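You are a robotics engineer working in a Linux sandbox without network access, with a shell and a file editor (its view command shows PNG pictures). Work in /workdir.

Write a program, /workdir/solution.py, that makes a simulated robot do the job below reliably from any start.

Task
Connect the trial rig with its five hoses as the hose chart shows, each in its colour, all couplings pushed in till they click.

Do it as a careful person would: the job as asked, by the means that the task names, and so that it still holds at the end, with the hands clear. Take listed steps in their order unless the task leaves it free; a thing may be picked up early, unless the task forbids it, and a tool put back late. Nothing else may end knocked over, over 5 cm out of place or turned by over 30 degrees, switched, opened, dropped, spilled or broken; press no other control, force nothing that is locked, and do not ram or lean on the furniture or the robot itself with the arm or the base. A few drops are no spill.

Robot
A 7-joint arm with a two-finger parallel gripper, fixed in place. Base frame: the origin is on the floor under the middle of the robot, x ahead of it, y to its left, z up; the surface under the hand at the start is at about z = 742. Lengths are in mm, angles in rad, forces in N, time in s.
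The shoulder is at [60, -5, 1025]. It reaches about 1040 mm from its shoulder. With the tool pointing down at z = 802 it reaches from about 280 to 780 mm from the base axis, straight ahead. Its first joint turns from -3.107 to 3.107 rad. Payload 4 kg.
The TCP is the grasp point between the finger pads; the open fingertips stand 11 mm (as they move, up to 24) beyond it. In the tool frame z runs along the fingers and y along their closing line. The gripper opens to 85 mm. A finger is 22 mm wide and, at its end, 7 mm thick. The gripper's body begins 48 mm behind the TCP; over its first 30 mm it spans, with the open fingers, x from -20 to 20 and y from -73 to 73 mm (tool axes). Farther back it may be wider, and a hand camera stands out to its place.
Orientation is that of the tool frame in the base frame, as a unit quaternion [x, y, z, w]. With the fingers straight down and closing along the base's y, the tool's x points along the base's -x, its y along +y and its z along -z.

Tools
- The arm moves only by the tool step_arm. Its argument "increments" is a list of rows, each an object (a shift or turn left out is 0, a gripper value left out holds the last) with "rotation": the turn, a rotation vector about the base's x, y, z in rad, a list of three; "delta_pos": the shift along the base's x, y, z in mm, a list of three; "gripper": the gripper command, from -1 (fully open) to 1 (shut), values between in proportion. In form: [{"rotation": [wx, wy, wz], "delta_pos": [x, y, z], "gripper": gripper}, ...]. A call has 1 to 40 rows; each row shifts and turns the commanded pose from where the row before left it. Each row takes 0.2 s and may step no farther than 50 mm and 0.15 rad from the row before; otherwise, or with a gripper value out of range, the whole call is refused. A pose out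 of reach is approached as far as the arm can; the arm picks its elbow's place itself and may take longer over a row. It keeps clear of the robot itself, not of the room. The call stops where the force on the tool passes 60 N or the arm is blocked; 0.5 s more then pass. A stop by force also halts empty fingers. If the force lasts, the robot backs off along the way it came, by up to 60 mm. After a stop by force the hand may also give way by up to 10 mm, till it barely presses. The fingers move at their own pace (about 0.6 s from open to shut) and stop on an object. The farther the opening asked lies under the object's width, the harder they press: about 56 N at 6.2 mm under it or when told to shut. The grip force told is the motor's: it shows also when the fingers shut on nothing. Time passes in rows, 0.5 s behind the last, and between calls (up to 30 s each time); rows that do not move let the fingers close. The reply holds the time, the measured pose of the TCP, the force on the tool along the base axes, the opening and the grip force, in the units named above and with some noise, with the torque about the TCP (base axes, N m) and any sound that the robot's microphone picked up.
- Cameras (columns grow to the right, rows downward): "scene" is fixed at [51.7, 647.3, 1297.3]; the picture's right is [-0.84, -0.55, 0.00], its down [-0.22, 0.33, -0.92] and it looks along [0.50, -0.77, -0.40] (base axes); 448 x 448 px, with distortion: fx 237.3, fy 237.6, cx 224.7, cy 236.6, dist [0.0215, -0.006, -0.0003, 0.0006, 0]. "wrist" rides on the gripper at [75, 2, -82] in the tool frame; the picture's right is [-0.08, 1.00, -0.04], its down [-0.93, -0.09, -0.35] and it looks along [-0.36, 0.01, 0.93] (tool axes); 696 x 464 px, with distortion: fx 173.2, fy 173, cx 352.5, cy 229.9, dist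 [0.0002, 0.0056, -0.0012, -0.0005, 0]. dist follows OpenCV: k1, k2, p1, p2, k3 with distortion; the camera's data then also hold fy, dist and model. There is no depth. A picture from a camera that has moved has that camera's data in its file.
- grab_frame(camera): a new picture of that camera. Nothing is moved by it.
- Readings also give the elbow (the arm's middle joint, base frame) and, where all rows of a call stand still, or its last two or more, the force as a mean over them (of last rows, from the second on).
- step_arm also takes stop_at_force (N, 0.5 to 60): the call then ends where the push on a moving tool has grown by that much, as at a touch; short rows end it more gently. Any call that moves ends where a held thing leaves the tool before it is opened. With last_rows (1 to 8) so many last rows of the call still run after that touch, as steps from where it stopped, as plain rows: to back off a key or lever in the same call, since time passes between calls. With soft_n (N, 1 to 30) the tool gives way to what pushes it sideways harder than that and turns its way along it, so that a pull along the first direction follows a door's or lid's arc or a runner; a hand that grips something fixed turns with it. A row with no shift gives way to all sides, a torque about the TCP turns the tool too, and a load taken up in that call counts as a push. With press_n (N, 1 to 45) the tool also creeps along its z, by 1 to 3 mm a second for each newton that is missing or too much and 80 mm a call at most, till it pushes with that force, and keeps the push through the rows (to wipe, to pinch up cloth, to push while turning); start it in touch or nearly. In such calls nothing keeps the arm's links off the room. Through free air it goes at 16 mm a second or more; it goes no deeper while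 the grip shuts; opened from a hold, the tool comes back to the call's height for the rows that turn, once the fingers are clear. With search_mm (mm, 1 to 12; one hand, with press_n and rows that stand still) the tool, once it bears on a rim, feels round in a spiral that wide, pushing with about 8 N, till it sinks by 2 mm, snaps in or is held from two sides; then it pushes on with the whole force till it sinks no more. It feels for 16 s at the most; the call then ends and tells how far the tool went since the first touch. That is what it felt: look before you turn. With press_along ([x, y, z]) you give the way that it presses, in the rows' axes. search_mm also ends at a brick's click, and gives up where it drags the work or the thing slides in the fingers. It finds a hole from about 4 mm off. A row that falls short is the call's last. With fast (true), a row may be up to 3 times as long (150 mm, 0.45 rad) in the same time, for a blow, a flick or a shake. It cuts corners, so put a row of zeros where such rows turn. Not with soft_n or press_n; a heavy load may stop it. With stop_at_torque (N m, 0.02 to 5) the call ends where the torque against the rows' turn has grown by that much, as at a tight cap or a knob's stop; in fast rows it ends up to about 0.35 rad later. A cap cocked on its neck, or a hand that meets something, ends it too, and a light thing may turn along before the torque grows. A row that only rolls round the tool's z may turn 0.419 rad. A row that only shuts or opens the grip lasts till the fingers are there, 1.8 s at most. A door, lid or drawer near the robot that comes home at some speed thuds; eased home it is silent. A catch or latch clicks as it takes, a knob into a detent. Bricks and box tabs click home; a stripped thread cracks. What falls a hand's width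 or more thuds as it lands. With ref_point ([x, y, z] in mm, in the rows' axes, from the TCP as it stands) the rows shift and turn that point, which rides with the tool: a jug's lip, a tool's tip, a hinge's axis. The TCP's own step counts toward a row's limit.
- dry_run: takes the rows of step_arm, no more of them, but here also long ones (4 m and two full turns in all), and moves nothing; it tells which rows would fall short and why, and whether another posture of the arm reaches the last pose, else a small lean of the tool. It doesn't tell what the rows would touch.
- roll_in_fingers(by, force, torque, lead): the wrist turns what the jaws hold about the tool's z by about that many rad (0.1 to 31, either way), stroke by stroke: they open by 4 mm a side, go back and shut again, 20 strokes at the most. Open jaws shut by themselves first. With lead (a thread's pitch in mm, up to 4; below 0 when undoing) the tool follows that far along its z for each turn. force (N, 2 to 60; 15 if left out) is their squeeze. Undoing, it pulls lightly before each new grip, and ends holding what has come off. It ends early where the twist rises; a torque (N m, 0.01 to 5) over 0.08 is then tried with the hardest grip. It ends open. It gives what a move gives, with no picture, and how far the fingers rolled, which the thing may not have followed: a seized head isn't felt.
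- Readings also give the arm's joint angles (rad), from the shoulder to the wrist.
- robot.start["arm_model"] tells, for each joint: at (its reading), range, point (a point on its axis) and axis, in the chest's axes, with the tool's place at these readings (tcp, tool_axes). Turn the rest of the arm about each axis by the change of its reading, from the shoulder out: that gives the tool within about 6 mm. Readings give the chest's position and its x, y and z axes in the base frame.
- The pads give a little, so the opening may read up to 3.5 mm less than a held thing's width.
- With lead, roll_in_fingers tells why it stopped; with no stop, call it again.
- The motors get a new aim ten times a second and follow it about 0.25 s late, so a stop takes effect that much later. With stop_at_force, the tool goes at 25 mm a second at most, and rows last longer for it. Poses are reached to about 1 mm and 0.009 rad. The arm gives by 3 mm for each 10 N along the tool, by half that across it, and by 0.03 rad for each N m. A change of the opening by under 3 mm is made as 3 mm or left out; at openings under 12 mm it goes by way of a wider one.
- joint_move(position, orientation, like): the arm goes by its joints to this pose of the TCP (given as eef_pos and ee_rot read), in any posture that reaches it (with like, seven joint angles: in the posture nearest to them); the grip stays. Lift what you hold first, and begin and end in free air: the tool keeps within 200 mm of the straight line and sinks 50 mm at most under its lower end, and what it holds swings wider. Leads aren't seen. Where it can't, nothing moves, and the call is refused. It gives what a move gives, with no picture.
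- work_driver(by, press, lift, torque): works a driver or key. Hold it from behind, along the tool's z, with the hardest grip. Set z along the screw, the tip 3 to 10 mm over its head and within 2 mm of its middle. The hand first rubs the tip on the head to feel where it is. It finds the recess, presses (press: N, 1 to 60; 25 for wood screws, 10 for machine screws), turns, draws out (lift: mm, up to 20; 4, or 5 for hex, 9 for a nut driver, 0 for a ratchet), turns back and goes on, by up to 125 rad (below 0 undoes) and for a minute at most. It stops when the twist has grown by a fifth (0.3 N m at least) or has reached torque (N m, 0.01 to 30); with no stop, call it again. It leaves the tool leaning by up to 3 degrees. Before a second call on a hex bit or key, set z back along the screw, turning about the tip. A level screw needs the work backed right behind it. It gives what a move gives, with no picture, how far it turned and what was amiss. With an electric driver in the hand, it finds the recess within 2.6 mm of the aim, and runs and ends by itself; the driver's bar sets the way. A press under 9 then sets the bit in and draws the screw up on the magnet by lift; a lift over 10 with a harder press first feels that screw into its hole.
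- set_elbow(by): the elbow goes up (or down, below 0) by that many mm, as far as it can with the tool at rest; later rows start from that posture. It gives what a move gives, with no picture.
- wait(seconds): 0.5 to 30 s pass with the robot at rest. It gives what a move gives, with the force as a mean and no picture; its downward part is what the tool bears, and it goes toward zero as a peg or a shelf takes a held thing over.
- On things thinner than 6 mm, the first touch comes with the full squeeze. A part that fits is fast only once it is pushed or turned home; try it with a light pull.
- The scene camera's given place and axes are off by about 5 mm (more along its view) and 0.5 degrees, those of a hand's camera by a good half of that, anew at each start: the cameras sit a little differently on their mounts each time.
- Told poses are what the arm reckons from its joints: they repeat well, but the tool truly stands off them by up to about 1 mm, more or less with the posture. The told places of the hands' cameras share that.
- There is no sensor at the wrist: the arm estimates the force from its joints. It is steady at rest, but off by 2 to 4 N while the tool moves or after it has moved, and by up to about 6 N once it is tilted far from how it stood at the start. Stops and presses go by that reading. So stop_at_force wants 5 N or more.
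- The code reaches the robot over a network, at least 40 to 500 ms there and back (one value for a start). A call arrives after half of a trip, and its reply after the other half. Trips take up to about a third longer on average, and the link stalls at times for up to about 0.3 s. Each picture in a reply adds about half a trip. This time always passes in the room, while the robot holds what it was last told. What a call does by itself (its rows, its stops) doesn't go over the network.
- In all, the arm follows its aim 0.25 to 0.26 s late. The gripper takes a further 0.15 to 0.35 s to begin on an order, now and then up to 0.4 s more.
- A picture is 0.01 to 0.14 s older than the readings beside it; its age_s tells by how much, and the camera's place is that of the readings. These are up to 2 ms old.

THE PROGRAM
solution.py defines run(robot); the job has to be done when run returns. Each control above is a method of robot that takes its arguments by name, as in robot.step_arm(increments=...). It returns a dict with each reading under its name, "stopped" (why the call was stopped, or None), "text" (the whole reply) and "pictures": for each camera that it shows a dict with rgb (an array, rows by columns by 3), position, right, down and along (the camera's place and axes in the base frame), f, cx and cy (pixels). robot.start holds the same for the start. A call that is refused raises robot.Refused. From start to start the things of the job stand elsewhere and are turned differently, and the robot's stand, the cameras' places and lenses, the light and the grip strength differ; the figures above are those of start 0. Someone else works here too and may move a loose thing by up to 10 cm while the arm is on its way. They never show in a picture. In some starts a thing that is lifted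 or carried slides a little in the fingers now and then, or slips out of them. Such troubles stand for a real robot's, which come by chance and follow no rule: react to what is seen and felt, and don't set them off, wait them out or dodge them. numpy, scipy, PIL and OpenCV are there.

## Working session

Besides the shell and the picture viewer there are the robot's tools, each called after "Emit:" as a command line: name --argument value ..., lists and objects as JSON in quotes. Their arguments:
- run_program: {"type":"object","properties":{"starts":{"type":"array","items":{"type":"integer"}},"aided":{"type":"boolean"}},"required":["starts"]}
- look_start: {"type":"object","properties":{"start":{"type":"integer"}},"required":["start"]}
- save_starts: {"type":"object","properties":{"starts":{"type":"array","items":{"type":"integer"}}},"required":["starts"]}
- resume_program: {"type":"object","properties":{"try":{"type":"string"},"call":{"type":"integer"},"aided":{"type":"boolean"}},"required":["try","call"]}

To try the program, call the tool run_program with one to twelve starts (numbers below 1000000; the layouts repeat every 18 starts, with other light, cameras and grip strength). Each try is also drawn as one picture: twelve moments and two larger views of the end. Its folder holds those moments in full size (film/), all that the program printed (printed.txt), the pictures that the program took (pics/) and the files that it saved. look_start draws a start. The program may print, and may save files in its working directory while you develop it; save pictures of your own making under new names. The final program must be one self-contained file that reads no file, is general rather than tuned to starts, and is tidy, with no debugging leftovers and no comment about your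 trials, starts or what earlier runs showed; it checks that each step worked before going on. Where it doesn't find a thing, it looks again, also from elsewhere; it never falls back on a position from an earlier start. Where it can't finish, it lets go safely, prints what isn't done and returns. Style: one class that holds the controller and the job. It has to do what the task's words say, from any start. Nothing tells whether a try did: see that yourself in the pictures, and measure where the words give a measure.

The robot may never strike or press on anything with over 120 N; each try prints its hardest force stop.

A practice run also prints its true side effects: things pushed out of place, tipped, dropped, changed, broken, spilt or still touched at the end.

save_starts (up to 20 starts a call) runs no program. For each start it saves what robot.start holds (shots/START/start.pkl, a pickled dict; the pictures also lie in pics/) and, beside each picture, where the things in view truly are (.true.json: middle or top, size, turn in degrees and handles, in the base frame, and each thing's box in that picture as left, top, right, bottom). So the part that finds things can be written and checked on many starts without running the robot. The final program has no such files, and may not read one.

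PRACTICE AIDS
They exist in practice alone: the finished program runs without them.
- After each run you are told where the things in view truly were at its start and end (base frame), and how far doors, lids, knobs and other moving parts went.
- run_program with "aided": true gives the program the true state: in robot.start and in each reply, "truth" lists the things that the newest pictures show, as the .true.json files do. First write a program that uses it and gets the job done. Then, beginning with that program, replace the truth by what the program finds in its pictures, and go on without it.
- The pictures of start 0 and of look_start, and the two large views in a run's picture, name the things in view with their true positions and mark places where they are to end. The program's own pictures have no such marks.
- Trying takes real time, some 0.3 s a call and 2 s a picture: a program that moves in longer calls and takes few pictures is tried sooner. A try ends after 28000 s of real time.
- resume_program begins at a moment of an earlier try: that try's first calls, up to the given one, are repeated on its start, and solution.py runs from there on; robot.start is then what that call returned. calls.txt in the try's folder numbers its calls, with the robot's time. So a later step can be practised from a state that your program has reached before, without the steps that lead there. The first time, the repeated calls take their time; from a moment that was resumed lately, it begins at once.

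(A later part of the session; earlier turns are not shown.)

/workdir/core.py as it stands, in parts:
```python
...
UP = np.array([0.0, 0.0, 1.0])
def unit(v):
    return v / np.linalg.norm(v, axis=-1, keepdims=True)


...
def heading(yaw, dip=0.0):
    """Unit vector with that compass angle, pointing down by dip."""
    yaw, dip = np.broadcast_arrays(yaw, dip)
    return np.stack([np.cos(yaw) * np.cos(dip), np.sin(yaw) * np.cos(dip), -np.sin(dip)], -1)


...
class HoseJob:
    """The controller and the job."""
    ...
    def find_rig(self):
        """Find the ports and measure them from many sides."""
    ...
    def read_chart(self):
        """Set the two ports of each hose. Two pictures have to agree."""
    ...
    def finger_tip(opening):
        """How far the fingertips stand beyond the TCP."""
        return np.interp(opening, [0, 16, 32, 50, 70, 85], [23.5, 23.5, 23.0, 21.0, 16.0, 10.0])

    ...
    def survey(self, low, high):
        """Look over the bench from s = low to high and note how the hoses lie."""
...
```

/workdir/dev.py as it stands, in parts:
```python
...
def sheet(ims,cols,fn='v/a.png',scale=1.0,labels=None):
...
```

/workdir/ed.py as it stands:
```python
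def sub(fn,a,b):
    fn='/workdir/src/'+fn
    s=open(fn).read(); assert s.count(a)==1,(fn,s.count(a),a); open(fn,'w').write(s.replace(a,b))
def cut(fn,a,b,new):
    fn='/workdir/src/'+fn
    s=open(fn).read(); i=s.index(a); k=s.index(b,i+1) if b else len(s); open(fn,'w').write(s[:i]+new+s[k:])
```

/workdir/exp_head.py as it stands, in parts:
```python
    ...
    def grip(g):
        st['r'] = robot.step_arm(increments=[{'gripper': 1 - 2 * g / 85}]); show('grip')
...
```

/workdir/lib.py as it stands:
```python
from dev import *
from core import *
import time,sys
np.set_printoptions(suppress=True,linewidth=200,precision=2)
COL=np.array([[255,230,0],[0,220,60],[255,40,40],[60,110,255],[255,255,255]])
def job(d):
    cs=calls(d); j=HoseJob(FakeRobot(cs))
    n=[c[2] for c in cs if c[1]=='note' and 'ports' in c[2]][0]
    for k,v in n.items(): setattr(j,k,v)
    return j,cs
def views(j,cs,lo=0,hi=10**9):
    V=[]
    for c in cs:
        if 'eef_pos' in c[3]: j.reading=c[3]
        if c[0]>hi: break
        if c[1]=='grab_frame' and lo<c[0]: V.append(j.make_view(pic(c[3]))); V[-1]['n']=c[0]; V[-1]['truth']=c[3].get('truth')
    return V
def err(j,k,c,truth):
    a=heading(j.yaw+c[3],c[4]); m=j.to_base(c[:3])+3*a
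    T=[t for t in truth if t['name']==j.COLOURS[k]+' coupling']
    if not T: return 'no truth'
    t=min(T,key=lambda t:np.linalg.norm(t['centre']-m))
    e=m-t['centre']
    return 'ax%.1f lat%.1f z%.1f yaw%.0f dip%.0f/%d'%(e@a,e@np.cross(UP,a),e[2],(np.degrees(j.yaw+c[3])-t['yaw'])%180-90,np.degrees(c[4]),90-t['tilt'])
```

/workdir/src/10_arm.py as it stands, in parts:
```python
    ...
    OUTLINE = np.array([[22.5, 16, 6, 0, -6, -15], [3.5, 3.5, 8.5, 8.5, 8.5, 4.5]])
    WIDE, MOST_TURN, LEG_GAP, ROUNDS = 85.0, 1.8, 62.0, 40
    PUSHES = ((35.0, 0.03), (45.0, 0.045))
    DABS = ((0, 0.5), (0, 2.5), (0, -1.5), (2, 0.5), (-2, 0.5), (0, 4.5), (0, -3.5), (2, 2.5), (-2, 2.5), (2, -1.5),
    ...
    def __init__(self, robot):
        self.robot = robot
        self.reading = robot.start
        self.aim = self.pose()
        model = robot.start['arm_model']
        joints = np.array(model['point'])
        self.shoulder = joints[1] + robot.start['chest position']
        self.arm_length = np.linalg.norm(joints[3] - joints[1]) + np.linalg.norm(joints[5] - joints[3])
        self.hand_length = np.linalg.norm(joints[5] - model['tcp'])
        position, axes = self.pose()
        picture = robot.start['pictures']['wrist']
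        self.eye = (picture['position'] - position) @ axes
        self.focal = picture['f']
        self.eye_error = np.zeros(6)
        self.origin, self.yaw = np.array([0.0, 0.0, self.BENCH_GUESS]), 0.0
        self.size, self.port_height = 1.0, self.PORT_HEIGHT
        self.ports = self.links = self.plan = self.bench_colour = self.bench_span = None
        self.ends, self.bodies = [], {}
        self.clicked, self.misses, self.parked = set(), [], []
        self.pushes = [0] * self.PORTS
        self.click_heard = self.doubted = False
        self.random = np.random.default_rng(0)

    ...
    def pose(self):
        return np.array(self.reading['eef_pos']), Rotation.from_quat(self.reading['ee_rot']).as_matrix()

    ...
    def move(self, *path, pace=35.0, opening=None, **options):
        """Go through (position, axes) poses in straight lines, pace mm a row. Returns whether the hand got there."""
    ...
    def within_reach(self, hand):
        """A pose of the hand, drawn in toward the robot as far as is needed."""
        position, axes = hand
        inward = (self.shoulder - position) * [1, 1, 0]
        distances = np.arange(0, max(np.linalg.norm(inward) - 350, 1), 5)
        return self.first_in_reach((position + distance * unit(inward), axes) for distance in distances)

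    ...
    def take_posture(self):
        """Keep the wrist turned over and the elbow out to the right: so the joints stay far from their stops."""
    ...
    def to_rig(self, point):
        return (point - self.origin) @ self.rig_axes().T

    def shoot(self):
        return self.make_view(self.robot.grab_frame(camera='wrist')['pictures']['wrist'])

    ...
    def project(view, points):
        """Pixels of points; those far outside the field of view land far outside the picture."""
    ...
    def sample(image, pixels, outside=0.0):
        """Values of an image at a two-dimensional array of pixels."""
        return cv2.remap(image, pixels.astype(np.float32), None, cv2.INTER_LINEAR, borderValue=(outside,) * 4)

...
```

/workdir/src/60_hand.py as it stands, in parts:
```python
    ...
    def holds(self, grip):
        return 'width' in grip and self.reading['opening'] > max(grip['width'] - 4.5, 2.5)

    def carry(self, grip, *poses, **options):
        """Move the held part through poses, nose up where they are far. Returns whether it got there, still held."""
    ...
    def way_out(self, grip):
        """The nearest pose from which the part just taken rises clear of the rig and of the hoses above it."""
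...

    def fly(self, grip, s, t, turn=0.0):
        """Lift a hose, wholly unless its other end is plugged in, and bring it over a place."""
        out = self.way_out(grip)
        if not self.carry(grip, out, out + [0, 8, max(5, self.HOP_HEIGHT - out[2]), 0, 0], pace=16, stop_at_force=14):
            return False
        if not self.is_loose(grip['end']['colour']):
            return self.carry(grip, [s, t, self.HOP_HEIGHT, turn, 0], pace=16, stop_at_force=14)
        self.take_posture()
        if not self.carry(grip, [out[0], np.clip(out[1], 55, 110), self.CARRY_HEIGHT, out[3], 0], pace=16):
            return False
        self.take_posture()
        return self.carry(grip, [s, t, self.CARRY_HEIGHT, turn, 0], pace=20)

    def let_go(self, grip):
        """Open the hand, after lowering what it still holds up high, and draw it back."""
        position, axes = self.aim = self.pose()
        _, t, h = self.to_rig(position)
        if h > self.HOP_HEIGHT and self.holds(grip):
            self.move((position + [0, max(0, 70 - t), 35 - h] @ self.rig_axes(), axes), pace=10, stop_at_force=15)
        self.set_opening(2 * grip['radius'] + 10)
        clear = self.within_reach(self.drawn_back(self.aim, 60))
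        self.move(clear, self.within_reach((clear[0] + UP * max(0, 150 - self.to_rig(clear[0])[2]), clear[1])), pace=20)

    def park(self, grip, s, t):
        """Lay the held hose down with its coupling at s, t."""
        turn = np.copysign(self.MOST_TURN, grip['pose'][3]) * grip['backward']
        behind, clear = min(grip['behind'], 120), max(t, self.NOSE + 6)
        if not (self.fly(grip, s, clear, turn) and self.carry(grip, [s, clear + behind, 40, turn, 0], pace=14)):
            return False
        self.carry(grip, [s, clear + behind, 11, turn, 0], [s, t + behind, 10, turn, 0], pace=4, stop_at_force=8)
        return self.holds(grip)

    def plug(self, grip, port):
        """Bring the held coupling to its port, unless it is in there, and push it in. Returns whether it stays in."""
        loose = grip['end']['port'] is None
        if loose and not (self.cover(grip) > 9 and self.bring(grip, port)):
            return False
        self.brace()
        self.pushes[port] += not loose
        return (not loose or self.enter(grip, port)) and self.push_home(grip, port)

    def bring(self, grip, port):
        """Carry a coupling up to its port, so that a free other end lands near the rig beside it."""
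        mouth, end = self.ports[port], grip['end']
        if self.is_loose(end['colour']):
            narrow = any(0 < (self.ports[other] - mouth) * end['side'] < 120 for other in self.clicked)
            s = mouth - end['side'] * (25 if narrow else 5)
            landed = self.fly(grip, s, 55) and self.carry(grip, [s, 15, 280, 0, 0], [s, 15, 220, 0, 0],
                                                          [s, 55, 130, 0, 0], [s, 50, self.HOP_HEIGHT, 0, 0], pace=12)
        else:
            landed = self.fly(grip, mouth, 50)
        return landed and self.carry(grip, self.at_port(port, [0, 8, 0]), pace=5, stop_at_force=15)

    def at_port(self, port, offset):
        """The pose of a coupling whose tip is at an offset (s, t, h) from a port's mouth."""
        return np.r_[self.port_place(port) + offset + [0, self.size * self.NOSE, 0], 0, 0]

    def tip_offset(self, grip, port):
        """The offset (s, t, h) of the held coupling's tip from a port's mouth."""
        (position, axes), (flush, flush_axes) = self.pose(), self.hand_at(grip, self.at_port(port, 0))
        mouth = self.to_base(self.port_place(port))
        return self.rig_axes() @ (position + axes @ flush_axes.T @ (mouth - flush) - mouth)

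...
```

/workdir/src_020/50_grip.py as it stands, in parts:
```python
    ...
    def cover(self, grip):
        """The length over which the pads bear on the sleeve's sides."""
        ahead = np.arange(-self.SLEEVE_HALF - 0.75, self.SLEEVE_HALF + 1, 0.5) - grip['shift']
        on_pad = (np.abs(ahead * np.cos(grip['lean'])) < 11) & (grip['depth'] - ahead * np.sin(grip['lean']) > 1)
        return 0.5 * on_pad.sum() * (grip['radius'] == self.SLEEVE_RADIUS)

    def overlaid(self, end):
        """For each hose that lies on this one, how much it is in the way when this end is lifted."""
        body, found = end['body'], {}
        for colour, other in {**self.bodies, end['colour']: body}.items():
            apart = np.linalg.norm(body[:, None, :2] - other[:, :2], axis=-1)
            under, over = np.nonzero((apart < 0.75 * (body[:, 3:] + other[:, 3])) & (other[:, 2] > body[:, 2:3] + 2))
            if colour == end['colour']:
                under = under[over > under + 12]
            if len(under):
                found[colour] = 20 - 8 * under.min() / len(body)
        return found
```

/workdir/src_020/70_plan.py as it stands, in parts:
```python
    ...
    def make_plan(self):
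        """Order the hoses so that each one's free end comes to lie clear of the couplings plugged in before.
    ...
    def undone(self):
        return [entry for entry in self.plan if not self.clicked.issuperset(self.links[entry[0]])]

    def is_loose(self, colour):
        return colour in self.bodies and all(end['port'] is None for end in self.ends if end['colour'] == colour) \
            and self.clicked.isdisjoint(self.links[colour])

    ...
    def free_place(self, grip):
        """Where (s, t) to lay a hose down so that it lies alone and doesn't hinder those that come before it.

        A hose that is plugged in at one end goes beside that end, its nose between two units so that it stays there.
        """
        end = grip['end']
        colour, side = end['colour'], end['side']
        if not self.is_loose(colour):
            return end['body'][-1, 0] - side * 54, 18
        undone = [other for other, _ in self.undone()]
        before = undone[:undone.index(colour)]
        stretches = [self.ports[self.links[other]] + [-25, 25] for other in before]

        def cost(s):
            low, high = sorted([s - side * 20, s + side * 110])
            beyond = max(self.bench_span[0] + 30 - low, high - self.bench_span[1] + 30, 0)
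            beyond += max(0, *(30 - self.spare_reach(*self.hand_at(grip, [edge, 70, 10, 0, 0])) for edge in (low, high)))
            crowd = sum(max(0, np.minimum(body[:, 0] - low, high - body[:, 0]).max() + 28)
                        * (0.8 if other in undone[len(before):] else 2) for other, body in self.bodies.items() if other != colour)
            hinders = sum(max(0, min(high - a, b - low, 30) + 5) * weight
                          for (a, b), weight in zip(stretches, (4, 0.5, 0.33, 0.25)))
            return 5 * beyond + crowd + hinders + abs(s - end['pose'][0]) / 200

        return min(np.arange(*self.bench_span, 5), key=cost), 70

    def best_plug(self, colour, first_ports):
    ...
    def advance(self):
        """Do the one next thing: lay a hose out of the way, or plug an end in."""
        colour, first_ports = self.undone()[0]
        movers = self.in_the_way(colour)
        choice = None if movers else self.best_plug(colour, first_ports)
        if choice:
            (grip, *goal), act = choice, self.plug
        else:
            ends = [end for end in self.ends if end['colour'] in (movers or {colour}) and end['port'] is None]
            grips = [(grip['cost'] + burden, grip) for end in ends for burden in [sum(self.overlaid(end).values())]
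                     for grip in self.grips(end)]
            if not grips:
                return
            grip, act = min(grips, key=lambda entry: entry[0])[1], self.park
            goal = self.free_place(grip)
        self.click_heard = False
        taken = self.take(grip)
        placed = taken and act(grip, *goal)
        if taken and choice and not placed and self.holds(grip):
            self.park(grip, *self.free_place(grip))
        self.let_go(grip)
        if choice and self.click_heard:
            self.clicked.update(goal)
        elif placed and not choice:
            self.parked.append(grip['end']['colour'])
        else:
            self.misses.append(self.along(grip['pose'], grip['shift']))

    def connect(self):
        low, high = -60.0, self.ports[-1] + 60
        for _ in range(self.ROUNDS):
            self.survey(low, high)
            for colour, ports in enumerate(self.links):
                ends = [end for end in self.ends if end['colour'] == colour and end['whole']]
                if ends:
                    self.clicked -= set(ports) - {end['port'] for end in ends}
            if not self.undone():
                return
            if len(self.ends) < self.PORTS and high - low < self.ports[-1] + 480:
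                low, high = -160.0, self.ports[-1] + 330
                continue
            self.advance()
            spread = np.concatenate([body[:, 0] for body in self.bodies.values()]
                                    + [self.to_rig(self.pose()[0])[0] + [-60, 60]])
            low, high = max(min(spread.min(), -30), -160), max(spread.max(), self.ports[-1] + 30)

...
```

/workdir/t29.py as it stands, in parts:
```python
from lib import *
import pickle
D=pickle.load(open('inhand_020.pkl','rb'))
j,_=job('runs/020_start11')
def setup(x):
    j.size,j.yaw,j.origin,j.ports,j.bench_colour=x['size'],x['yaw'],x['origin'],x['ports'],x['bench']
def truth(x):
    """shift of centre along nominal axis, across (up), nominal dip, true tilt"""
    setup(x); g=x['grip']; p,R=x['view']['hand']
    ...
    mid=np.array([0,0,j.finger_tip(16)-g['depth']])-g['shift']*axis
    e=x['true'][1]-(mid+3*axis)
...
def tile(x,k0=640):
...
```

View /workdir/v/a.png

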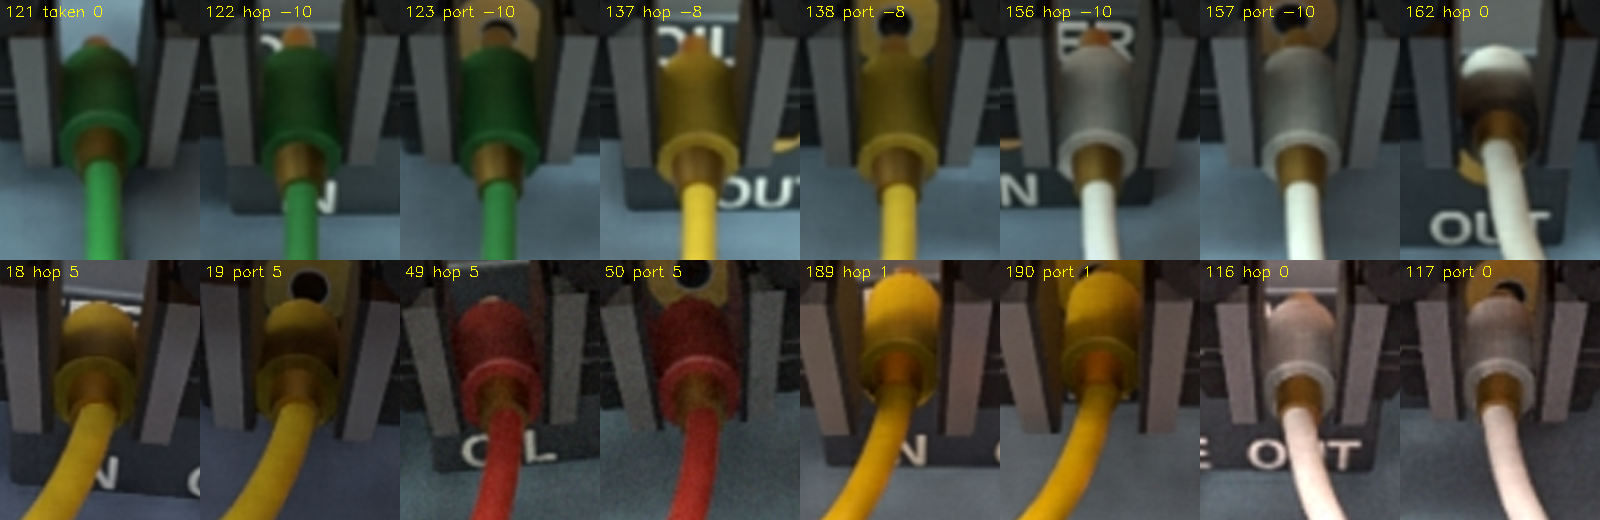

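```bash
cd /workdir && cat > t30.py <<'E'
from t29 import *
RIMS=[(12.0,7.8,0,1.1,1),(-12.2,8.0,0,1.1,.5),(-12.5,5,0,1.1,1),(-20.5,3,0,1.0,1),(-12.2,8.0,2.0,0.35,.5),(-12.2,8.0,-2.0,0.35,.5)]
def fit(x,RIMS=RIMS,gap=0.8,sat=0.25,prior=(0.15,0.03)):
    setup(x); g=x['grip']; view=x['view']; p,R=view['hand']
    img=np.log(cv2.GaussianBlur(np.float32(view['rgb']),(0,0),0.6)+10)
    tilt,rise=[a.ravel() for a in np.meshgrid(np.arange(-0.3,0.7,0.02),np.arange(-8,8.1,0.4))]
    lean=g['lean']-tilt   # tilt>0: nose up
    ax=lambda l:np.stack([-np.cos(l),0*l,np.sin(l)],-1)
    mid0=np.array([0,0,j.finger_tip(16)-g['depth']])-g['shift']*ax(g['lean'])
    perp=unit(np.cross([0,-1,0],mid0-j.eye)); 
    mid=mid0+rise[:,None]*perp; axis,up=ax(lean),ax(lean-np.pi/2)
    score=-prior[0]*np.abs(tilt)-prior[1]*np.abs(rise)
    P=[]
    for a,r,c,w,wt in RIMS:
        ang=c+np.linspace(-w,w,9)
        out=np.cos(ang)[:,None]*up[:,None]+np.sin(ang)[:,None]*[0,1,0]
        pts=mid[:,None]+j.size*(a*axis[:,None]+r*out)
        nrm=gap*(np.cos(ang)[:,None]*perp+np.sin(ang)[:,None]*[0,1,0])
        A,B=[j.sample(img,j.project(view,p+(pts+s*nrm)@R.T)) for s in (1,-1)]
        e=np.linalg.norm((A-B).mean(1),axis=-1)
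        score=score+wt*np.sqrt(e); P.append(pts)
    k=score.argmax()
    d=rise[k]*perp+3*(axis[k]-ax(g['lean']))
    return d@ax(g['lean']),d@ax(g['lean']-np.pi/2),np.degrees(tilt[k]),score[k],j.project(view,p+np.vstack([q[k] for q in P])@R.T)
if __name__=='__main__':
    for kind in ('hop','port'):
        I=[i for i,x in enumerate(D) if x['kind']==kind]
        F=np.array([fit(D[i])[:4] for i in I]); T=np.array([truth(D[i]) for i in I])
        print(kind); print(' | '.join('%d%s %.0f/%.0f'%(i,j.COLOURS[D[i]['grip']['end']['colour']][0],f[2],-t[3]-t[2]) for i,f,t in zip(I,F,T)))
        print('err slide,up',np.round(np.median(F[:,:2]-T[:,:2],0),2),np.round((F[:,:2]-T[:,:2]).std(0),2),'raw',T[:,:2].std(0),'score',F[:,3].min())
E
timeout 500 python3 t30.py
```

```text
hop
3g 0/-0 | 6g -1/-0 | 9r 0/0 | 12r -1/-1 | 15y 0/-0 | 18y -6/-5 | 21b -6/0 | 24b 0/0 | 27w 1/0 | 30w 1/0 | 37g 1/0 | 40g 1/-0 | 43g 1/0 | 46r 1/0 | 49r -1/-5 | 52y 2/0 | 55y 0/-0 | 58y 0/-0 | 62b 2/0 | 65b 0/-0 | 68w 2/-0 | 71w 0/-0 | 74w 1/0 | 80b 0/-0 | 83b 1/0 | 86b 1/-0 | 90g 1/-0 | 93g -3/-2 | 97y 1/0 | 100y -17/-0 | 103y 0/-1 | 107r 0/1 | 110r 0/0 | 113w 2/-0 | 116w 1/-0 | 122g 9/10 | 125g 6/6 | 128g 1/-0 | 131r 5/5 | 134r -3/-3 | 137y 7/8 | 140y -2/1 | 143y 1/1 | 147b 3/5 | 150b 1/1 | 153b 1/2 | 156w 13/10 | 159w 6/6 | 162w 1/-0 | 167b -8/0 | 170b 0/1 | 173b -1/-0 | 176g 2/1 | 179g -3/-2 | 183y -2/1 | 186y -2/-0 | 189y -8/-1 | 192r 1/2 | 195r -1/-1 | 198w 1/1 | 201w 1/-0
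err slide,up [0.41 0.08] [0.67 0.93] raw [0.86 0.83] score 2.889318553447723
port
4g 0/-0 | 7g 0/-0 | 10r 0/0 | 13r -2/-1 | 16y 5/-0 | 19y -2/-5 | 22b 2/0 | 25b 0/0 | 28w 1/0 | 31w 2/0 | 38g 0/0 | 41g 1/-0 | 44g 1/0 | 47r 1/0 | 50r -3/-5 | 53y 2/0 | 56y 1/-0 | 59y 2/-0 | 63b 1/0 | 66b 0/-0 | 69w 5/-0 | 72w 2/-0 | 75w 1/0 | 81b 1/-0 | 84b 1/1 | 87b 1/-0 | 91g 0/-0 | 94g -2/-2 | 98y -17/0 | 101y 39/-0 | 104y 1/-1 | 108r 1/1 | 111r -1/0 | 114w 1/-0 | 117w 1/-0 | 123g 9/10 | 126g 6/6 | 129g 0/1 | 132r 5/5 | 135r -2/-2 | 138y 7/8 | 141y 2/1 | 144y 3/1 | 148b 6/5 | 151b 1/1 | 154b 2/2 | 157w 11/10 | 160w 8/6 | 163w 1/-0 | 168b 1/0 | 171b 0/1 | 174b 0/-0 | 177g 2/1 | 180g -1/-2 | 184y -2/1 | 187y -1/-0 | 190y -1/-1 | 193r 3/3 | 196r -1/-1 | 199w 1/1 | 202w 0/-0
err slide,up [0.55 0.34] [0.67 0.99] raw [0.8 0.8] score 3.0380287482738493
```

```bash
cd /workdir && python3 - <<'E'
from t30 import *
I=[97,98,100,101,21,167,189,16]
T=[]
for over in (0,1):
  for i in I:
    im,M=tile(D[i])
    if over:
        for q in fit(D[i])[4]: cv2.circle(im,tuple(np.round(M@np.r_[q,1]).astype(int).tolist()),1,(255,0,255),-1)
    T.append(im)
sheet(T,8,labels=['%d %s'%(i,D[i]['kind']) for i in I*2])
E
```

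```text
(no output)
```

View /workdir/v/a.png

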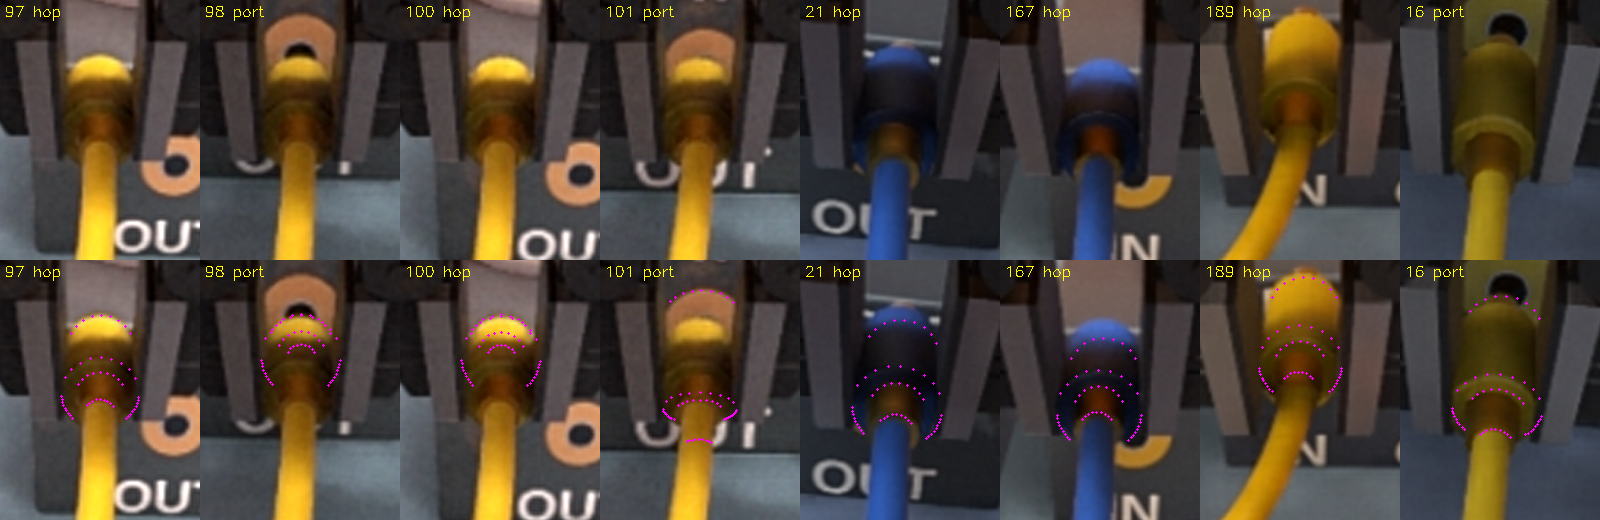

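```bash
cd /workdir && cat > t31.py <<'E'
from t29 import *
RIMS=[(12.0,7.8,0,1.1,1),(-12.2,8.0,0,1.1,.5),(-12.5,5,0,1.1,1),(-20.5,3,0,1.0,1),(-12.2,8.0,2.0,0.35,.25),(-12.2,8.0,-2.0,0.35,.25)]
tilt,rise=[a.ravel() for a in np.meshgrid(np.arange(-0.3,0.7,0.02),np.arange(-8,8.1,0.4))]
ax=lambda l:np.stack([-np.cos(l),0*l,np.sin(l)],-1)
def prof(x):
    setup(x); g=x['grip']; view=x['view']; p,R=view['hand']
    img=np.log(cv2.GaussianBlur(np.float32(view['rgb']),(0,0),0.5)+10)
    lean=g['lean']-tilt
    mid0=np.array([0,0,j.finger_tip(16)-g['depth']])-g['shift']*ax(g['lean'])
    perp=unit(np.cross([0,-1,0],mid0-j.eye))
    mid=mid0+rise[:,None]*perp; axis,up=ax(lean),ax(lean-np.pi/2); O=[]
    for a,r,c,w,wt in RIMS:
        ang=c+np.linspace(-w,w,9)
        out=np.cos(ang)[:,None]*up[:,None]+np.sin(ang)[:,None]*[0,1,0]
        pts=mid[:,None]+j.size*(a*axis[:,None]+r*out)
        nrm=(np.cos(ang)[:,None]*perp+np.sin(ang)[:,None]*[0,1,0])
        O.append([j.sample(img,j.project(view,p+(pts+s*nrm)@R.T)).mean(1) for s in (0.7,-0.7,2.1,-2.1)])
    d=rise[:,None]*perp+3*(axis-ax(g['lean']))
    return np.array(O),d@ax(g['lean']),d@ax(g['lean']-np.pi/2)
I=[i for i,x in enumerate(D) if x['kind']=='hop' and D[i+1]['kind']=='port']
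P={i:prof(D[i]) for k in I for i in (k,k+1)}
T=np.array([truth(D[i+1]) for i in I]); tt=-T[:,3]-T[:,2]
wt=np.array([r[4] for r in RIMS])
for soft,grey,pr in itertools.product((0,0.33),(0,0.5,0.8),((0.15,0.03),(0.5,0.05))):
    E=[]
    for k,t,a in zip(I,T,tt):
        sc=-pr[0]*np.abs(tilt)-pr[1]*np.abs(rise)
        for i in (k,k+1):
            O=P[i][0]; e=O[:,0]-O[:,1]-soft*(O[:,2]-O[:,3]); e=e-grey*e.mean(-1,keepdims=True)
            sc=sc+0.5*wt@np.sqrt(np.linalg.norm(e,axis=-1))
        b=sc.argmax(); dt=np.degrees(tilt[b])-a; du=P[k][2][b]-t[1]
        E.append([dt,P[k][1][b]-t[0],du,du+23*np.radians(dt),sc[b]])
    E=np.array(E); print(soft,grey,pr,'mean',E.mean(0),'sd',E.std(0),'max tilt',np.sort(np.abs(E[:,0]))[-3:],'min sc %.2f'%E[:,4].min())
print('raw tip',(T[:,1]+23*np.radians(tt)).mean(),(T[:,1]+23*np.radians(tt)).std())
E
timeout 500 python3 t31.py
```

```text
0 0 (0.15, 0.03) mean [-0.01  0.43  0.26  0.25  3.3 ] sd [2.89 0.68 0.84 1.31 0.38] max tilt [ 4.42  7.82 17.56] min sc 2.57
0 0 (0.5, 0.05) mean [0.18 0.4  0.2  0.27 3.28] sd [1.66 0.66 0.74 1.16 0.39] max tilt [3.62 4.25 7.82] min sc 2.48
0 0.5 (0.15, 0.03) mean [0.67 0.43 0.28 0.55 2.74] sd [1.2  0.67 0.66 0.94 0.29] max tilt [3.33 3.6  3.62] min sc 2.12
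0 0.5 (0.5, 0.05) mean [0.54 0.43 0.26 0.48 2.71] sd [1.11 0.67 0.65 0.87 0.3 ] max tilt [2.42 3.6  3.62] min sc 2.09
0 0.8 (0.15, 0.03) mean [0.72 0.38 0.21 0.5  2.41] sd [1.52 0.66 0.65 0.91 0.35] max tilt [3.64 4.51 6.5 ] min sc 1.72
0 0.8 (0.5, 0.05) mean [0.55 0.37 0.18 0.4  2.38] sd [1.61 0.67 0.64 0.9  0.35] max tilt [2.97 5.65 6.5 ] min sc 1.72
0.33 0 (0.15, 0.03) mean [0.76 0.49 0.36 0.66 2.5 ] sd [1.64 0.68 0.74 1.07 0.32] max tilt [3.62 4.42 4.64] min sc 1.82
0.33 0 (0.5, 0.05) mean [0.67 0.46 0.32 0.59 2.47] sd [1.49 0.65 0.7  0.96 0.33] max tilt [3.62 3.62 4.42] min sc 1.79
0.33 0.5 (0.15, 0.03) mean [0.54 0.45 0.3  0.51 2.02] sd [1.4  0.64 0.7  0.95 0.26] max tilt [3.57 3.62 4.42] min sc 1.46
0.33 0.5 (0.5, 0.05) mean [0.63 0.43 0.27 0.53 1.99] sd [1.15 0.67 0.68 0.93 0.27] max tilt [2.44 3.57 3.62] min sc 1.43
0.33 0.8 (0.15, 0.03) mean [0.24 0.41 0.24 0.33 1.73] sd [1.64 0.66 0.68 0.96 0.29] max tilt [3.33 3.67 6.71] min sc 1.20
0.33 0.8 (0.5, 0.05) mean [0.18 0.41 0.22 0.29 1.71] sd [1.5  0.64 0.68 0.92 0.3 ] max tilt [3.33 3.67 5.65] min sc 1.20
raw tip 0.22525197605261324 0.865372580241721
```

```bash
cd /workdir && cat sh2.py && python3 sh2.py 020_start3 203 215; python3 sh2.py 020_start3 429 441;  python3 sh2.py 020_start3 978 1000; grep -E "^\[(196|420|980|468|498|315) " runs/020_start3/log.txt
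```

```text
from lib import *
def show(d,lo,hi,j=None):
  if j is None: j,cs=job('runs/'+d)
  else: cs=calls('runs/'+d)
  for n,name,kw,r,st in cs:
    if lo<=n<=hi and name!='note' and 'eef_pos' in r:
        R=Rotation.from_quat(r['ee_rot']).as_matrix(); A=j.rig_axes(); p=np.array(r['eef_pos'])+19*R[:,2]
        e=Rotation.from_matrix(R@np.diag([-1,1,-1])).as_euler('ZXY')
        T=[t for t in r.get('truth') or [] if 'coupl' in t['name']]
        t=min(T,key=lambda t:np.linalg.norm(t['centre']-p),default=None)
        M=np.array(r['ft_torque'])-np.cross(0.019*R[:,2],r['wrist_force'])
        with np.printoptions(precision=3):
          print(n,np.round(j.to_rig(p),1),np.round([e[0]-j.yaw,-e[2],e[1]],3),'F',np.round(A@r['wrist_force']).astype(int),'o',r['opening'],t and (np.round(j.to_rig(np.array(t['centre'])),1).tolist(),t.get('tilt'),round(float(t['yaw']-np.degrees(j.yaw))%180-90)),r.get('heard',''),(r['stopped'] or '')[18:34])
if __name__=='__main__': show(sys.argv[1],int(sys.argv[2]),int(sys.argv[3]))
203 [93.2 36.4 39.1] [-0.001  0.301 -0.001] F [ 0  0 -1] o 16.5 ([93.3, 30.8, 37.6], 100, 0)  
205 [93.3 36.6 39.6] [ 0.001  0.301 -0.001] F [ 1 -2  2] o 16.5 ([93.3, 30.8, 37.6], 100, 0)  
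206 [93.9 32.5 39.4] [-0.001  0.301 -0.001] F [-1 -1  1] o 16.5 ([94.2, 26.8, 37.6], 100, 0)  
207 [93.7 32.5 39.6] [-0.001  0.301 -0.001] F [-1 -1  1] o 16.5 ([94.2, 26.8, 37.6], 100, 0)  
208 [93.  33.3 38.5] [0.001 0.301 0.001] F [0 0 1] o 16.5 ([93.2, 27.8, 36.6], 100, 0)  
209 [93.7 25.1 37.4] [-0.001  0.297 -0.001] F [4 2 0] o 16.5 ([94.0, 19.8, 34.6], 99, 0)  
210 [93.6 24.5 37.9] [-0.001  0.291 -0.003] F [4 9 3] o 16.5 ([94.0, 19.8, 34.6], 100, 0)  
211 [93.8 23.3 37.9] [-0.001  0.291 -0.001] F [ 4 15  3] o 15.8 ([93.9, 18.8, 33.6], 103, 0)  
212 [93.2 11.8 44.5] [0.003 0.315 0.011] F [-1  4  8] o 0.0 ([92.9, 18.8, 26.6], 121, -4)  
213 [93.1 11.8 45.9] [0.003 0.315 0.009] F [0 0 1] o 0.0 ([99.1, 23.6, 8.6], 90, -8)  
214 [93.2 16.2 45.5] [0.003 0.317 0.009] F [-1 -1 -1] o 0.0 ([99.1, 23.6, 7.6], 90, -8)  the held thing l
215 [93.2 15.9 45.9] [0.003 0.317 0.009] F [-1 -2  0] o 26.1 ([99.1, 23.6, 7.6], 90, -8)  
429 [145.2  33.   36.3] [ 0.003  0.303 -0.001] F [-1 -1  0] o 16.5 ([145.3, 28.1, 35.6], 95, 0)  
430 [145.5  28.9  36.4] [0.001 0.303 0.001] F [ 1 -1 -1] o 16.5 ([146.1, 24.1, 35.6], 95, 0)  
431 [145.8  32.8  39.3] [ 0.001  0.305 -0.001] F [ 1 -3  0] o 16.5 ([146.3, 28.1, 38.6], 95, 0)  
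432 [145.9  32.8  39. ] [-0.001  0.303 -0.001] F [ 1 -3  0] o 16.5 ([146.3, 28.1, 37.6], 95, 0)  
433 [145.8  23.7  38.1] [ 0.001  0.299 -0.001] F [1 4 1] o 16.5 ([146.0, 19.1, 36.6], 93, 0)  
434 [145.8  21.3  38.2] [ 0.001  0.297 -0.001] F [2 7 2] o 16.5 ([145.9, 16.1, 36.6], 93, 0)  
435 [145.8  21.1  38.4] [ 0.001  0.295 -0.001] F [ 4 14  4] o 16.5 ([145.9, 16.1, 36.6], 94, 0)  
436 [145.8  18.5  39.7] [0.003 0.291 0.   ] F [ 3 14  4] o 16.5 ([145.9, 16.1, 36.6], 94, 0)  
437 [145.8  14.7  41. ] [-0.003  0.305 -0.002] F [ 4 15  4] o 16.5 ([145.9, 16.1, 36.6], 94, 0)  
438 [145.7  11.9  41.5] [0.002 0.299 0.003] F [ 3 18  8] o 16.5 ([145.9, 16.1, 36.6], 94, 0)  
439 [145.7  11.9  41.6] [0.001 0.293 0.001] F [3 6 3] o 16.5 ([145.9, 16.1, 36.6], 94, 0)  
440 [145.7  11.9  41.6] [-0.002  0.313  0.006] F [1 0 2] o 16.5 ([145.9, 16.1, 36.6], 94, 0)  the force on the
441 [145.9  12.1  39.6] [-0.001  0.307 -0.003] F [ 3 -1  0] o 26.1 ([145.9, 16.1, 36.6], 93, 0)  
978 [643.9  33.8  22.9] [0.101 0.299 0.004] F [ 2 -2 -2] o 30.7 ([643.4, 23.4, 7.6], 90, 6)  
979 [643.4  29.3   7.7] [0.101 0.299 0.004] F [ 0  0 -1] o 30.7 ([643.4, 23.4, 7.6], 90, 6)  
980 [643.6  29.4   8.1] [0.101 0.301 0.004] F [2 0 0] o 16.5 ([643.4, 23.4, 7.6], 90, 6)  
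982 [642.3  56.8  74.6] [0.101 0.301 0.002] F [ 1 -1 -1] o 16.5 ([642.3, 51.5, 74.6], 90, 6)  
983 [641.9  56.6  74.2] [0.101 0.299 0.004] F [ 3 -1  0] o 16.5 ([641.3, 50.5, 73.6], 90, 6)  
984 [641.7  57.8 306.6] [0.101 0.299 0.004] F [ 3 -1 -2] o 16.5 ([641.3, 51.5, 305.6], 96, 6)  
985 [668.4  58.  307.3] [ 0.001  0.299 -0.003] F [ 4 -2  0] o 16.5 ([668.4, 51.6, 306.6], 96, 0)  
986 [668.2  52.5  74.9] [ 0.001  0.297 -0.001] F [ 4  1 -1] o 16.5 ([668.2, 46.6, 73.6], 96, 0)  
988 [644.   36.1  34.8] [ 0.001  0.297 -0.001] F [ 0  0 -1] o 16.5 ([643.6, 30.4, 33.6], 96, 0)  
990 [643.9  32.1  35.2] [ 0.001  0.297 -0.001] F [ 1  1 -2] o 16.5 ([644.5, 26.4, 33.6], 96, 0)  
991 [645.2  33.3  38.9] [ 0.001  0.297 -0.001] F [ 0 -2 -3] o 16.5 ([645.5, 27.3, 37.6], 96, 0)  
992 [645.2  33.2  38.9] [ 0.001  0.297 -0.001] F [ 0 -2 -3] o 16.5 ([645.5, 27.3, 37.6], 96, 0)  
993 [645.1  23.7  38.3] [ 0.003  0.291 -0.002] F [ 2  4 -1] o 16.5 ([645.2, 18.3, 37.6], 92, 0)  
994 [644.9  21.2  38.6] [ 0.003  0.289 -0.002] F [ 3  6 -2] o 16.5 ([645.1, 15.3, 37.6], 92, 0)  
995 [645.1  19.7  38.6] [-0.001  0.297  0.001] F [ 0 10  2] o 16.5 ([645.1, 14.3, 37.6], 92, 0)  
996 [645.1  16.   39.6] [-0.001  0.297  0.001] F [ 0 12  2] o 16.5 ([645.1, 13.3, 37.6], 92, 0)  
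997 [645.2  11.9  41.1] [0.002 0.303 0.003] F [ 1 14  4] o 16.5 ([645.1, 13.3, 37.6], 92, 0)  
998 [645.3  11.9  41.1] [0.001 0.303 0.001] F [3 5 4] o 16.5 ([645.1, 13.3, 37.6], 92, 0)  
999 [645.3  12.   41.3] [ 0.001  0.313 -0.001] F [ 2 -1  0] o 16.5 ([645.1, 13.3, 37.6], 92, 0)  the force on the
1000 [645.3  12.   41.3] [ 0.001  0.313 -0.001] F [ 2 -1  0] o 26.1 ([645.1, 13.3, 37.6], 92, 0)  
[196 t427] take green [720.  73.   8.] [-0.06  0.  ] shi -3.0 beh 0.0 lea 0.3 ope 30.2 gap 20.0 wid 16.5 F32 ok
[315 t650] take green [271.  21.  38.] [0. 0.] shi -28.0 beh 0.0 lea 0.6 ope 21.0 gap -1.0 wid 8.9 F32 ok
[420 t837] take red [838.  69.   8.] [-0.02  0.  ] shi -3.0 beh 0.0 lea 0.3 ope 30.2 gap 20.0 wid 16.5 F32 ok
[468 t933] take red [146.  18.  38.] [0. 0.] shi -28.0 beh 0.0 lea 0.6 ope 21.0 gap -1.0 wid -1.0 F0 FAIL None
[498 t997] take red [146.  18.  38.] [0. 0.] shi -28.0 beh 0.0 lea 0.6 ope 21.0 gap -1.0 wid 8.9 F32 ok
[980 t1914] take white [643.  27.   8.] [0.1 0. ] shi -3.0 beh 0.0 lea 0.3 ope 30.2 gap 20.0 wid 16.5 F32 ok
```

```bash
cd /workdir && python3 - <<'E'
from ed import *
sub('10_arm.py','''    WIDE, MOST_TURN, LEG_GAP, ROUNDS = 85.0, 1.8, 62.0, 40
''','''    RIMS = ((12.0, 7.8, -1.1, 1.1, 1), (-12.2, 8.0, -1.1, 1.1, 0.5), (-12.2, 8.0, 1.65, 2.35, 0.25),
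            (-12.2, 8.0, -2.35, -1.65, 0.25), (-12.5, 5.0, -1.1, 1.1, 1), (-20.5, 3.0, -1.0, 1.0, 1))
    WIDE, MOST_TURN, LEG_GAP, ROUNDS = 85.0, 1.8, 62.0, 60
''')
sub('10_arm.py','self.click_heard = self.doubted = False','self.click_heard = self.doubted = self.weak_grip = False')
sub('50_grip.py','''    def overlaid(self, end):''','''    def regauge(self, grip, views):
        """See by its rims whether the held coupling has tipped or slid in the fingers, and mend the grip's figures."""
        def leaning(lean):
            return np.stack([-np.cos(lean), 0 * lean, np.sin(lean)], -1)

        tilts, rises = np.mgrid[-0.3:0.9:0.02, -8:8.1:0.4].reshape(2, -1)
        tip, across = self.finger_tip(grip['width']), np.array([0, 1, 0])
        middle = [0, 0, tip - grip['depth']] - grip['shift'] * leaning(grip['lean'])
        upward = unit(np.cross(middle - self.eye, across))
        middles, leans = middle + np.outer(rises, upward), grip['lean'] - tilts
        scores = -np.abs(tilts) - 0.1 * np.abs(rises)
        for view in views:
            image, (position, axes) = np.log(cv2.GaussianBlur(view['rgb'], (0, 0), 0.5) + 10), view['hand']
            for along, radius, first, last, weight in self.RIMS:
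                cos, sin = heading(np.linspace(first, last, 9)).T[:2, :, None]
                rim = radius * (cos * leaning(leans - np.pi / 2)[:, None] + sin * across)
                rim = middles[:, None] + self.size * (along * leaning(leans)[:, None] + rim)
                outer, inner = (self.sample(image, self.project(view, position + (rim + step) @ axes.T))
                                for step in np.multiply.outer([0.7, -0.7], cos * upward + sin * across))
                edge = (outer - inner).mean(1)
                scores += weight * np.linalg.norm(edge - 0.5 * edge.mean(1, keepdims=True), axis=1) ** 0.5
        best = scores.argmax()
        if abs(tilts[best]) > 0.07 or abs(rises[best]) > 1.7:
            (x, _, z), lean = middles[best], leans[best]
            grip.update(lean=lean, shift=x / np.cos(lean), depth=tip - z - x * np.tan(lean))
        self.weak_grip |= tilts[best] > 0.25

    def overlaid(self, end):''')
cut('60_hand.py','    def fly(','    def let_go(','''    def fly(self, grip, s, t, wholly, turn=0.0):
        """Lift a hose, wholly or only its end, and bring it over a place."""
        out = self.way_out(grip)
        if not self.carry(grip, out, out + [0, 8, max(5, self.HOP_HEIGHT - out[2]), 0, 0], pace=16, stop_at_force=14):
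            return False
        if not wholly:
            return self.carry(grip, [s, t, self.HOP_HEIGHT, turn, 0], pace=16, stop_at_force=14)
        self.take_posture()
        if not self.carry(grip, [out[0], np.clip(out[1], 55, 110), self.CARRY_HEIGHT, out[3], 0], pace=16):
            return False
        self.take_posture()
        return self.carry(grip, [s, t, self.CARRY_HEIGHT, turn, 0], pace=20)

''')
cut('60_hand.py','    def park(','    def plug(','''    def park(self, grip, s, t, wholly):
        """Lay the held hose down with its coupling at s, t."""
        turn = np.copysign(self.MOST_TURN, grip['pose'][3]) * grip['backward']
        behind, clear = min(grip['behind'], 120), max(t, self.NOSE + 6)
        if not (self.fly(grip, s, clear, wholly, turn) and self.carry(grip, [s, clear + behind, 40, turn, 0], pace=14)):
            return False
        self.carry(grip, [s, clear + behind, 11, turn, 0], [s, t + behind, 10, turn, 0], pace=4, stop_at_force=8)
        return self.holds(grip)

''')
cut('60_hand.py','    def bring(','    def at_port(','''    def bring(self, grip, port):
        """Carry a coupling up to its port, so that a free other end lands near the rig beside it.

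        Returns whether it is there and still sits well enough in the fingers.
        """
        mouth, end = self.ports[port], grip['end']
        lies_ready = self.weak_grip and np.linalg.norm(end['pose'][:2] - [mouth, 40]) < 35
        if self.is_loose(end['colour']) and not lies_ready:
            narrow = any(0 < (self.ports[other] - mouth) * end['side'] < 120 for other in self.clicked)
            s = mouth - end['side'] * (25 if narrow else 5)
            descent = [[s, t, h, 0, 0] for t, h in ((15, 280), (15, 220), (55, 130), (50, self.HOP_HEIGHT))]
            landed = self.fly(grip, s, 55, True) and self.carry(grip, *descent, pace=12)
        else:
            landed = self.fly(grip, mouth, 50, False)
        above = self.shoot()
        if not (landed and self.carry(grip, self.at_port(port, [0, 8, 0]), pace=5, stop_at_force=15)):
            return False
        self.regauge(grip, [above, self.shoot()])
        return grip['lean'] - grip['shift'] / 30 > 0.12 and self.cover(grip) > 7

''')
sub('70_plan.py','''        """Where (s, t) to lay a hose down so that it lies alone and doesn't hinder those that come before it.
''','''        """Where (s, t) to lay a hose so that it doesn't hinder those before it, and whether it is lifted wholly.
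''')
sub('70_plan.py',"side * 54, 18\n","side * 54, 18, False\n")
sub('70_plan.py',"key=cost), 70\n","key=cost), 70, True\n")
sub('70_plan.py','''            self.park(grip, *self.free_place(grip))
''','''            # A hanging hose tips its coupling in a weak grip: lay it before the port, to be taken anew from there.
            nearby = self.weak_grip and self.is_loose(colour)
            self.park(grip, *((self.ports[goal[0]], 40, False) if nearby else self.free_place(grip)))
''')
cut('70_plan.py','    def connect(self):',None,'''    def review(self):
        """Bring the list of latched ports up to date with what the survey shows."""
        for colour, ports in enumerate(self.links):
            ends = [end for end in self.ends if end['colour'] == colour and end['whole']]
            if ends:
                self.clicked -= set(ports) - {end['port'] for end in ends}
            for end in ends:
                flush = end['pose'][1] < self.size * self.SLEEVE_HALF + 3
                if end['port'] in ports and flush and self.pushes[end['port']] > 3:
                    self.clicked.add(end['port'])

    def connect(self):
        """Look and act in turn, till a look shows every hose in its ports."""
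        low, high = -60.0, self.ports[-1] + 60
        for _ in range(self.ROUNDS):
            self.survey(low, high)
            self.review()
            if not self.undone():
                return
            if len(self.ends) < self.PORTS and high - low < self.ports[-1] + 480:
                low, high = -160.0, self.ports[-1] + 330
                continue
            self.advance()
            spread = np.concatenate([body[:, 0] for body in self.bodies.values()]
                                    + [self.to_rig(self.pose()[0])[0] + [-60, 60]])
            low, high = max(min(spread.min(), -30), -160), max(spread.max(), self.ports[-1] + 30)

    def withdraw(self):
        """Open the hand and raise it clear of the work."""
        position, axes = self.aim = self.pose()
        self.move(self.within_reach((position + UP * max(0, 220 - self.to_rig(position)[2]), axes)), opening=self.WIDE)

    def run(self):
        try:
            self.take_posture()
            if not self.find_rig():
                print('The row of ports was not found.')
            elif not self.read_chart():
                print('The hose chart could not be read.')
            else:
                self.make_plan()
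                self.connect()
        except self.robot.Refused as refusal:
            print(f'The robot refused a move: {refusal}')
        self.withdraw()
        for colour, name in enumerate(self.COLOURS):
            if self.links is None or not self.clicked.issuperset(self.links[colour]):
                print(f'Not done: the {name} hose is not connected at both ends.')


def run(robot):
    HoseJob(robot).run()
''')
E
python3 build.py; cat > t32.py <<'E'
from t29 import *
import copy
I=[i for i,x in enumerate(D) if x['kind']=='hop' and D[i+1]['kind']=='port']
for dl,dd in ((0,0),(0.2,0),(0.2,3),(0.45,4),(0.7,5),(0,-4),(0,5)):
    out=[];t0=time.time()
    for i in I[::1 if not(dl or dd) else 2]:
        x=D[i+1]; setup(x); g0=x['grip']; g=dict(g0,lean=g0['lean']+dl,depth=g0['depth']+dd)
        j.regauge(g,[dict(D[k]['view'],rgb=np.float32(D[k]['view']['rgb'])) for k in (i,i+1)])
        t=truth(dict(x,grip=g)); tt=-t[3]-t[2]
        out.append([i,g['lean']!=g0['lean']+dl,t[0],tt,t[1]+23*np.radians(tt),j.cover(g)])
    out=np.array(out); print(dl,dd,'n',len(out),'changed',out[:,1].sum(),'mean',out[:,2:5].mean(0),'sd',out[:,2:5].std(0),'bad',[(int(o[0]),round(o[3]),round(o[4],1)) for o in out if abs(o[3])>5 or abs(o[4])>2.5],'%.2fs'%((time.time()-t0)/len(out)))
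    if not(dl or dd): print(out[out[:,1]>0])
E
timeout 550 python3 t32.py
```

```text
0 0 n 61 changed 8.0 mean [-0.29 -0.12 -0.08] sd [0.72 1.3  0.88] bad [(18, -5, np.float64(-2.5)), (189, -4, np.float64(-3.0))] 0.04s
[[122.     1.     0.45   0.75  -0.82  22.  ]
 [125.     1.     0.05   0.44   0.28  22.5 ]
 [131.     1.     0.55   0.23  -0.3   22.5 ]
 [137.     1.     0.92   1.07  -0.5   19.5 ]
 [147.     1.    -0.47   0.36  -0.56  21.5 ]
 [156.     1.     0.42  -1.29  -1.81  22.  ]
 [159.     1.    -0.16  -0.71  -1.54  21.5 ]
 [189.     1.     1.54  -3.6   -3.04  13.  ]]
0.2 0 n 31 changed 31.0 mean [-0.66  0.69  0.13] sd [0.69 5.26 1.49] bad [(97, 28, np.float64(6.2)), (189, 7, np.float64(2.3))] 0.04s
0.2 3 n 31 changed 31.0 mean [ 1.31  1.06 -0.98] sd [0.72 5.02 1.67] bad [(97, 27, np.float64(5.9)), (103, -2, np.float64(-3.0)), (116, -2, np.float64(-2.8)), (156, 0, np.float64(-2.8)), (189, 7, np.float64(1.4))] 0.04s
0.45 4 n 31 changed 31.0 mean [1.78 9.1  1.98] sd [ 0.69 16.99  6.99] bad [(15, 41, np.float64(12.0)), (97, 35, np.float64(12.9)), (103, -1, np.float64(-2.9)), (131, 41, np.float64(11.7)), (137, 44, np.float64(12.9)), (156, 0, np.float64(-2.9)), (183, 43, np.float64(13.1)), (189, 41, np.float64(25.3)), (195, 39, np.float64(11.7))] 0.04s
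0.7 5 n 31 changed 28.0 mean [ 2.57 14.03  3.44] sd [ 0.77 18.79  7.46] bad [(9, 38, np.float64(10.9)), (15, 40, np.float64(11.5)), (68, -2, np.float64(-3.0)), (74, -1, np.float64(-2.5)), (97, 36, np.float64(13.5)), (103, 33, np.float64(7.6)), (110, 38, np.float64(9.8)), (131, 41, np.float64(12.1)), (137, 45, np.float64(13.4)), (143, 41, np.float64(15.3)), (156, 1, np.float64(-3.0)), (183, 42, np.float64(13.0)), (189, 39, np.float64(23.7)), (195, 38, np.float64(11.7))] 0.04s
0 -4 n 31 changed 27.0 mean [-3.07 -1.64  0.8 ] sd [0.77 1.03 0.98] bad [(15, 0, np.float64(2.7)), (183, 1, np.float64(2.6))] 0.04s
0 5 n 31 changed 15.0 mean [ 2.86  0.47 -2.19] sd [0.73 1.43 0.93] bad [(15, -1, np.float64(-2.6)), (49, -2, np.float64(-2.6)), (55, 0, np.float64(-2.5)), (62, 0, np.float64(-2.5)), (68, -2, np.float64(-3.2)), (103, -1, np.float64(-3.4)), (110, 0, np.float64(-4.7)), (116, 0, np.float64(-3.0)), (143, -1, np.float64(-3.6)), (156, 1, np.float64(-3.3)), (162, 0, np.float64(-2.8)), (201, 0, np.float64(-2.6))] 0.05s
```

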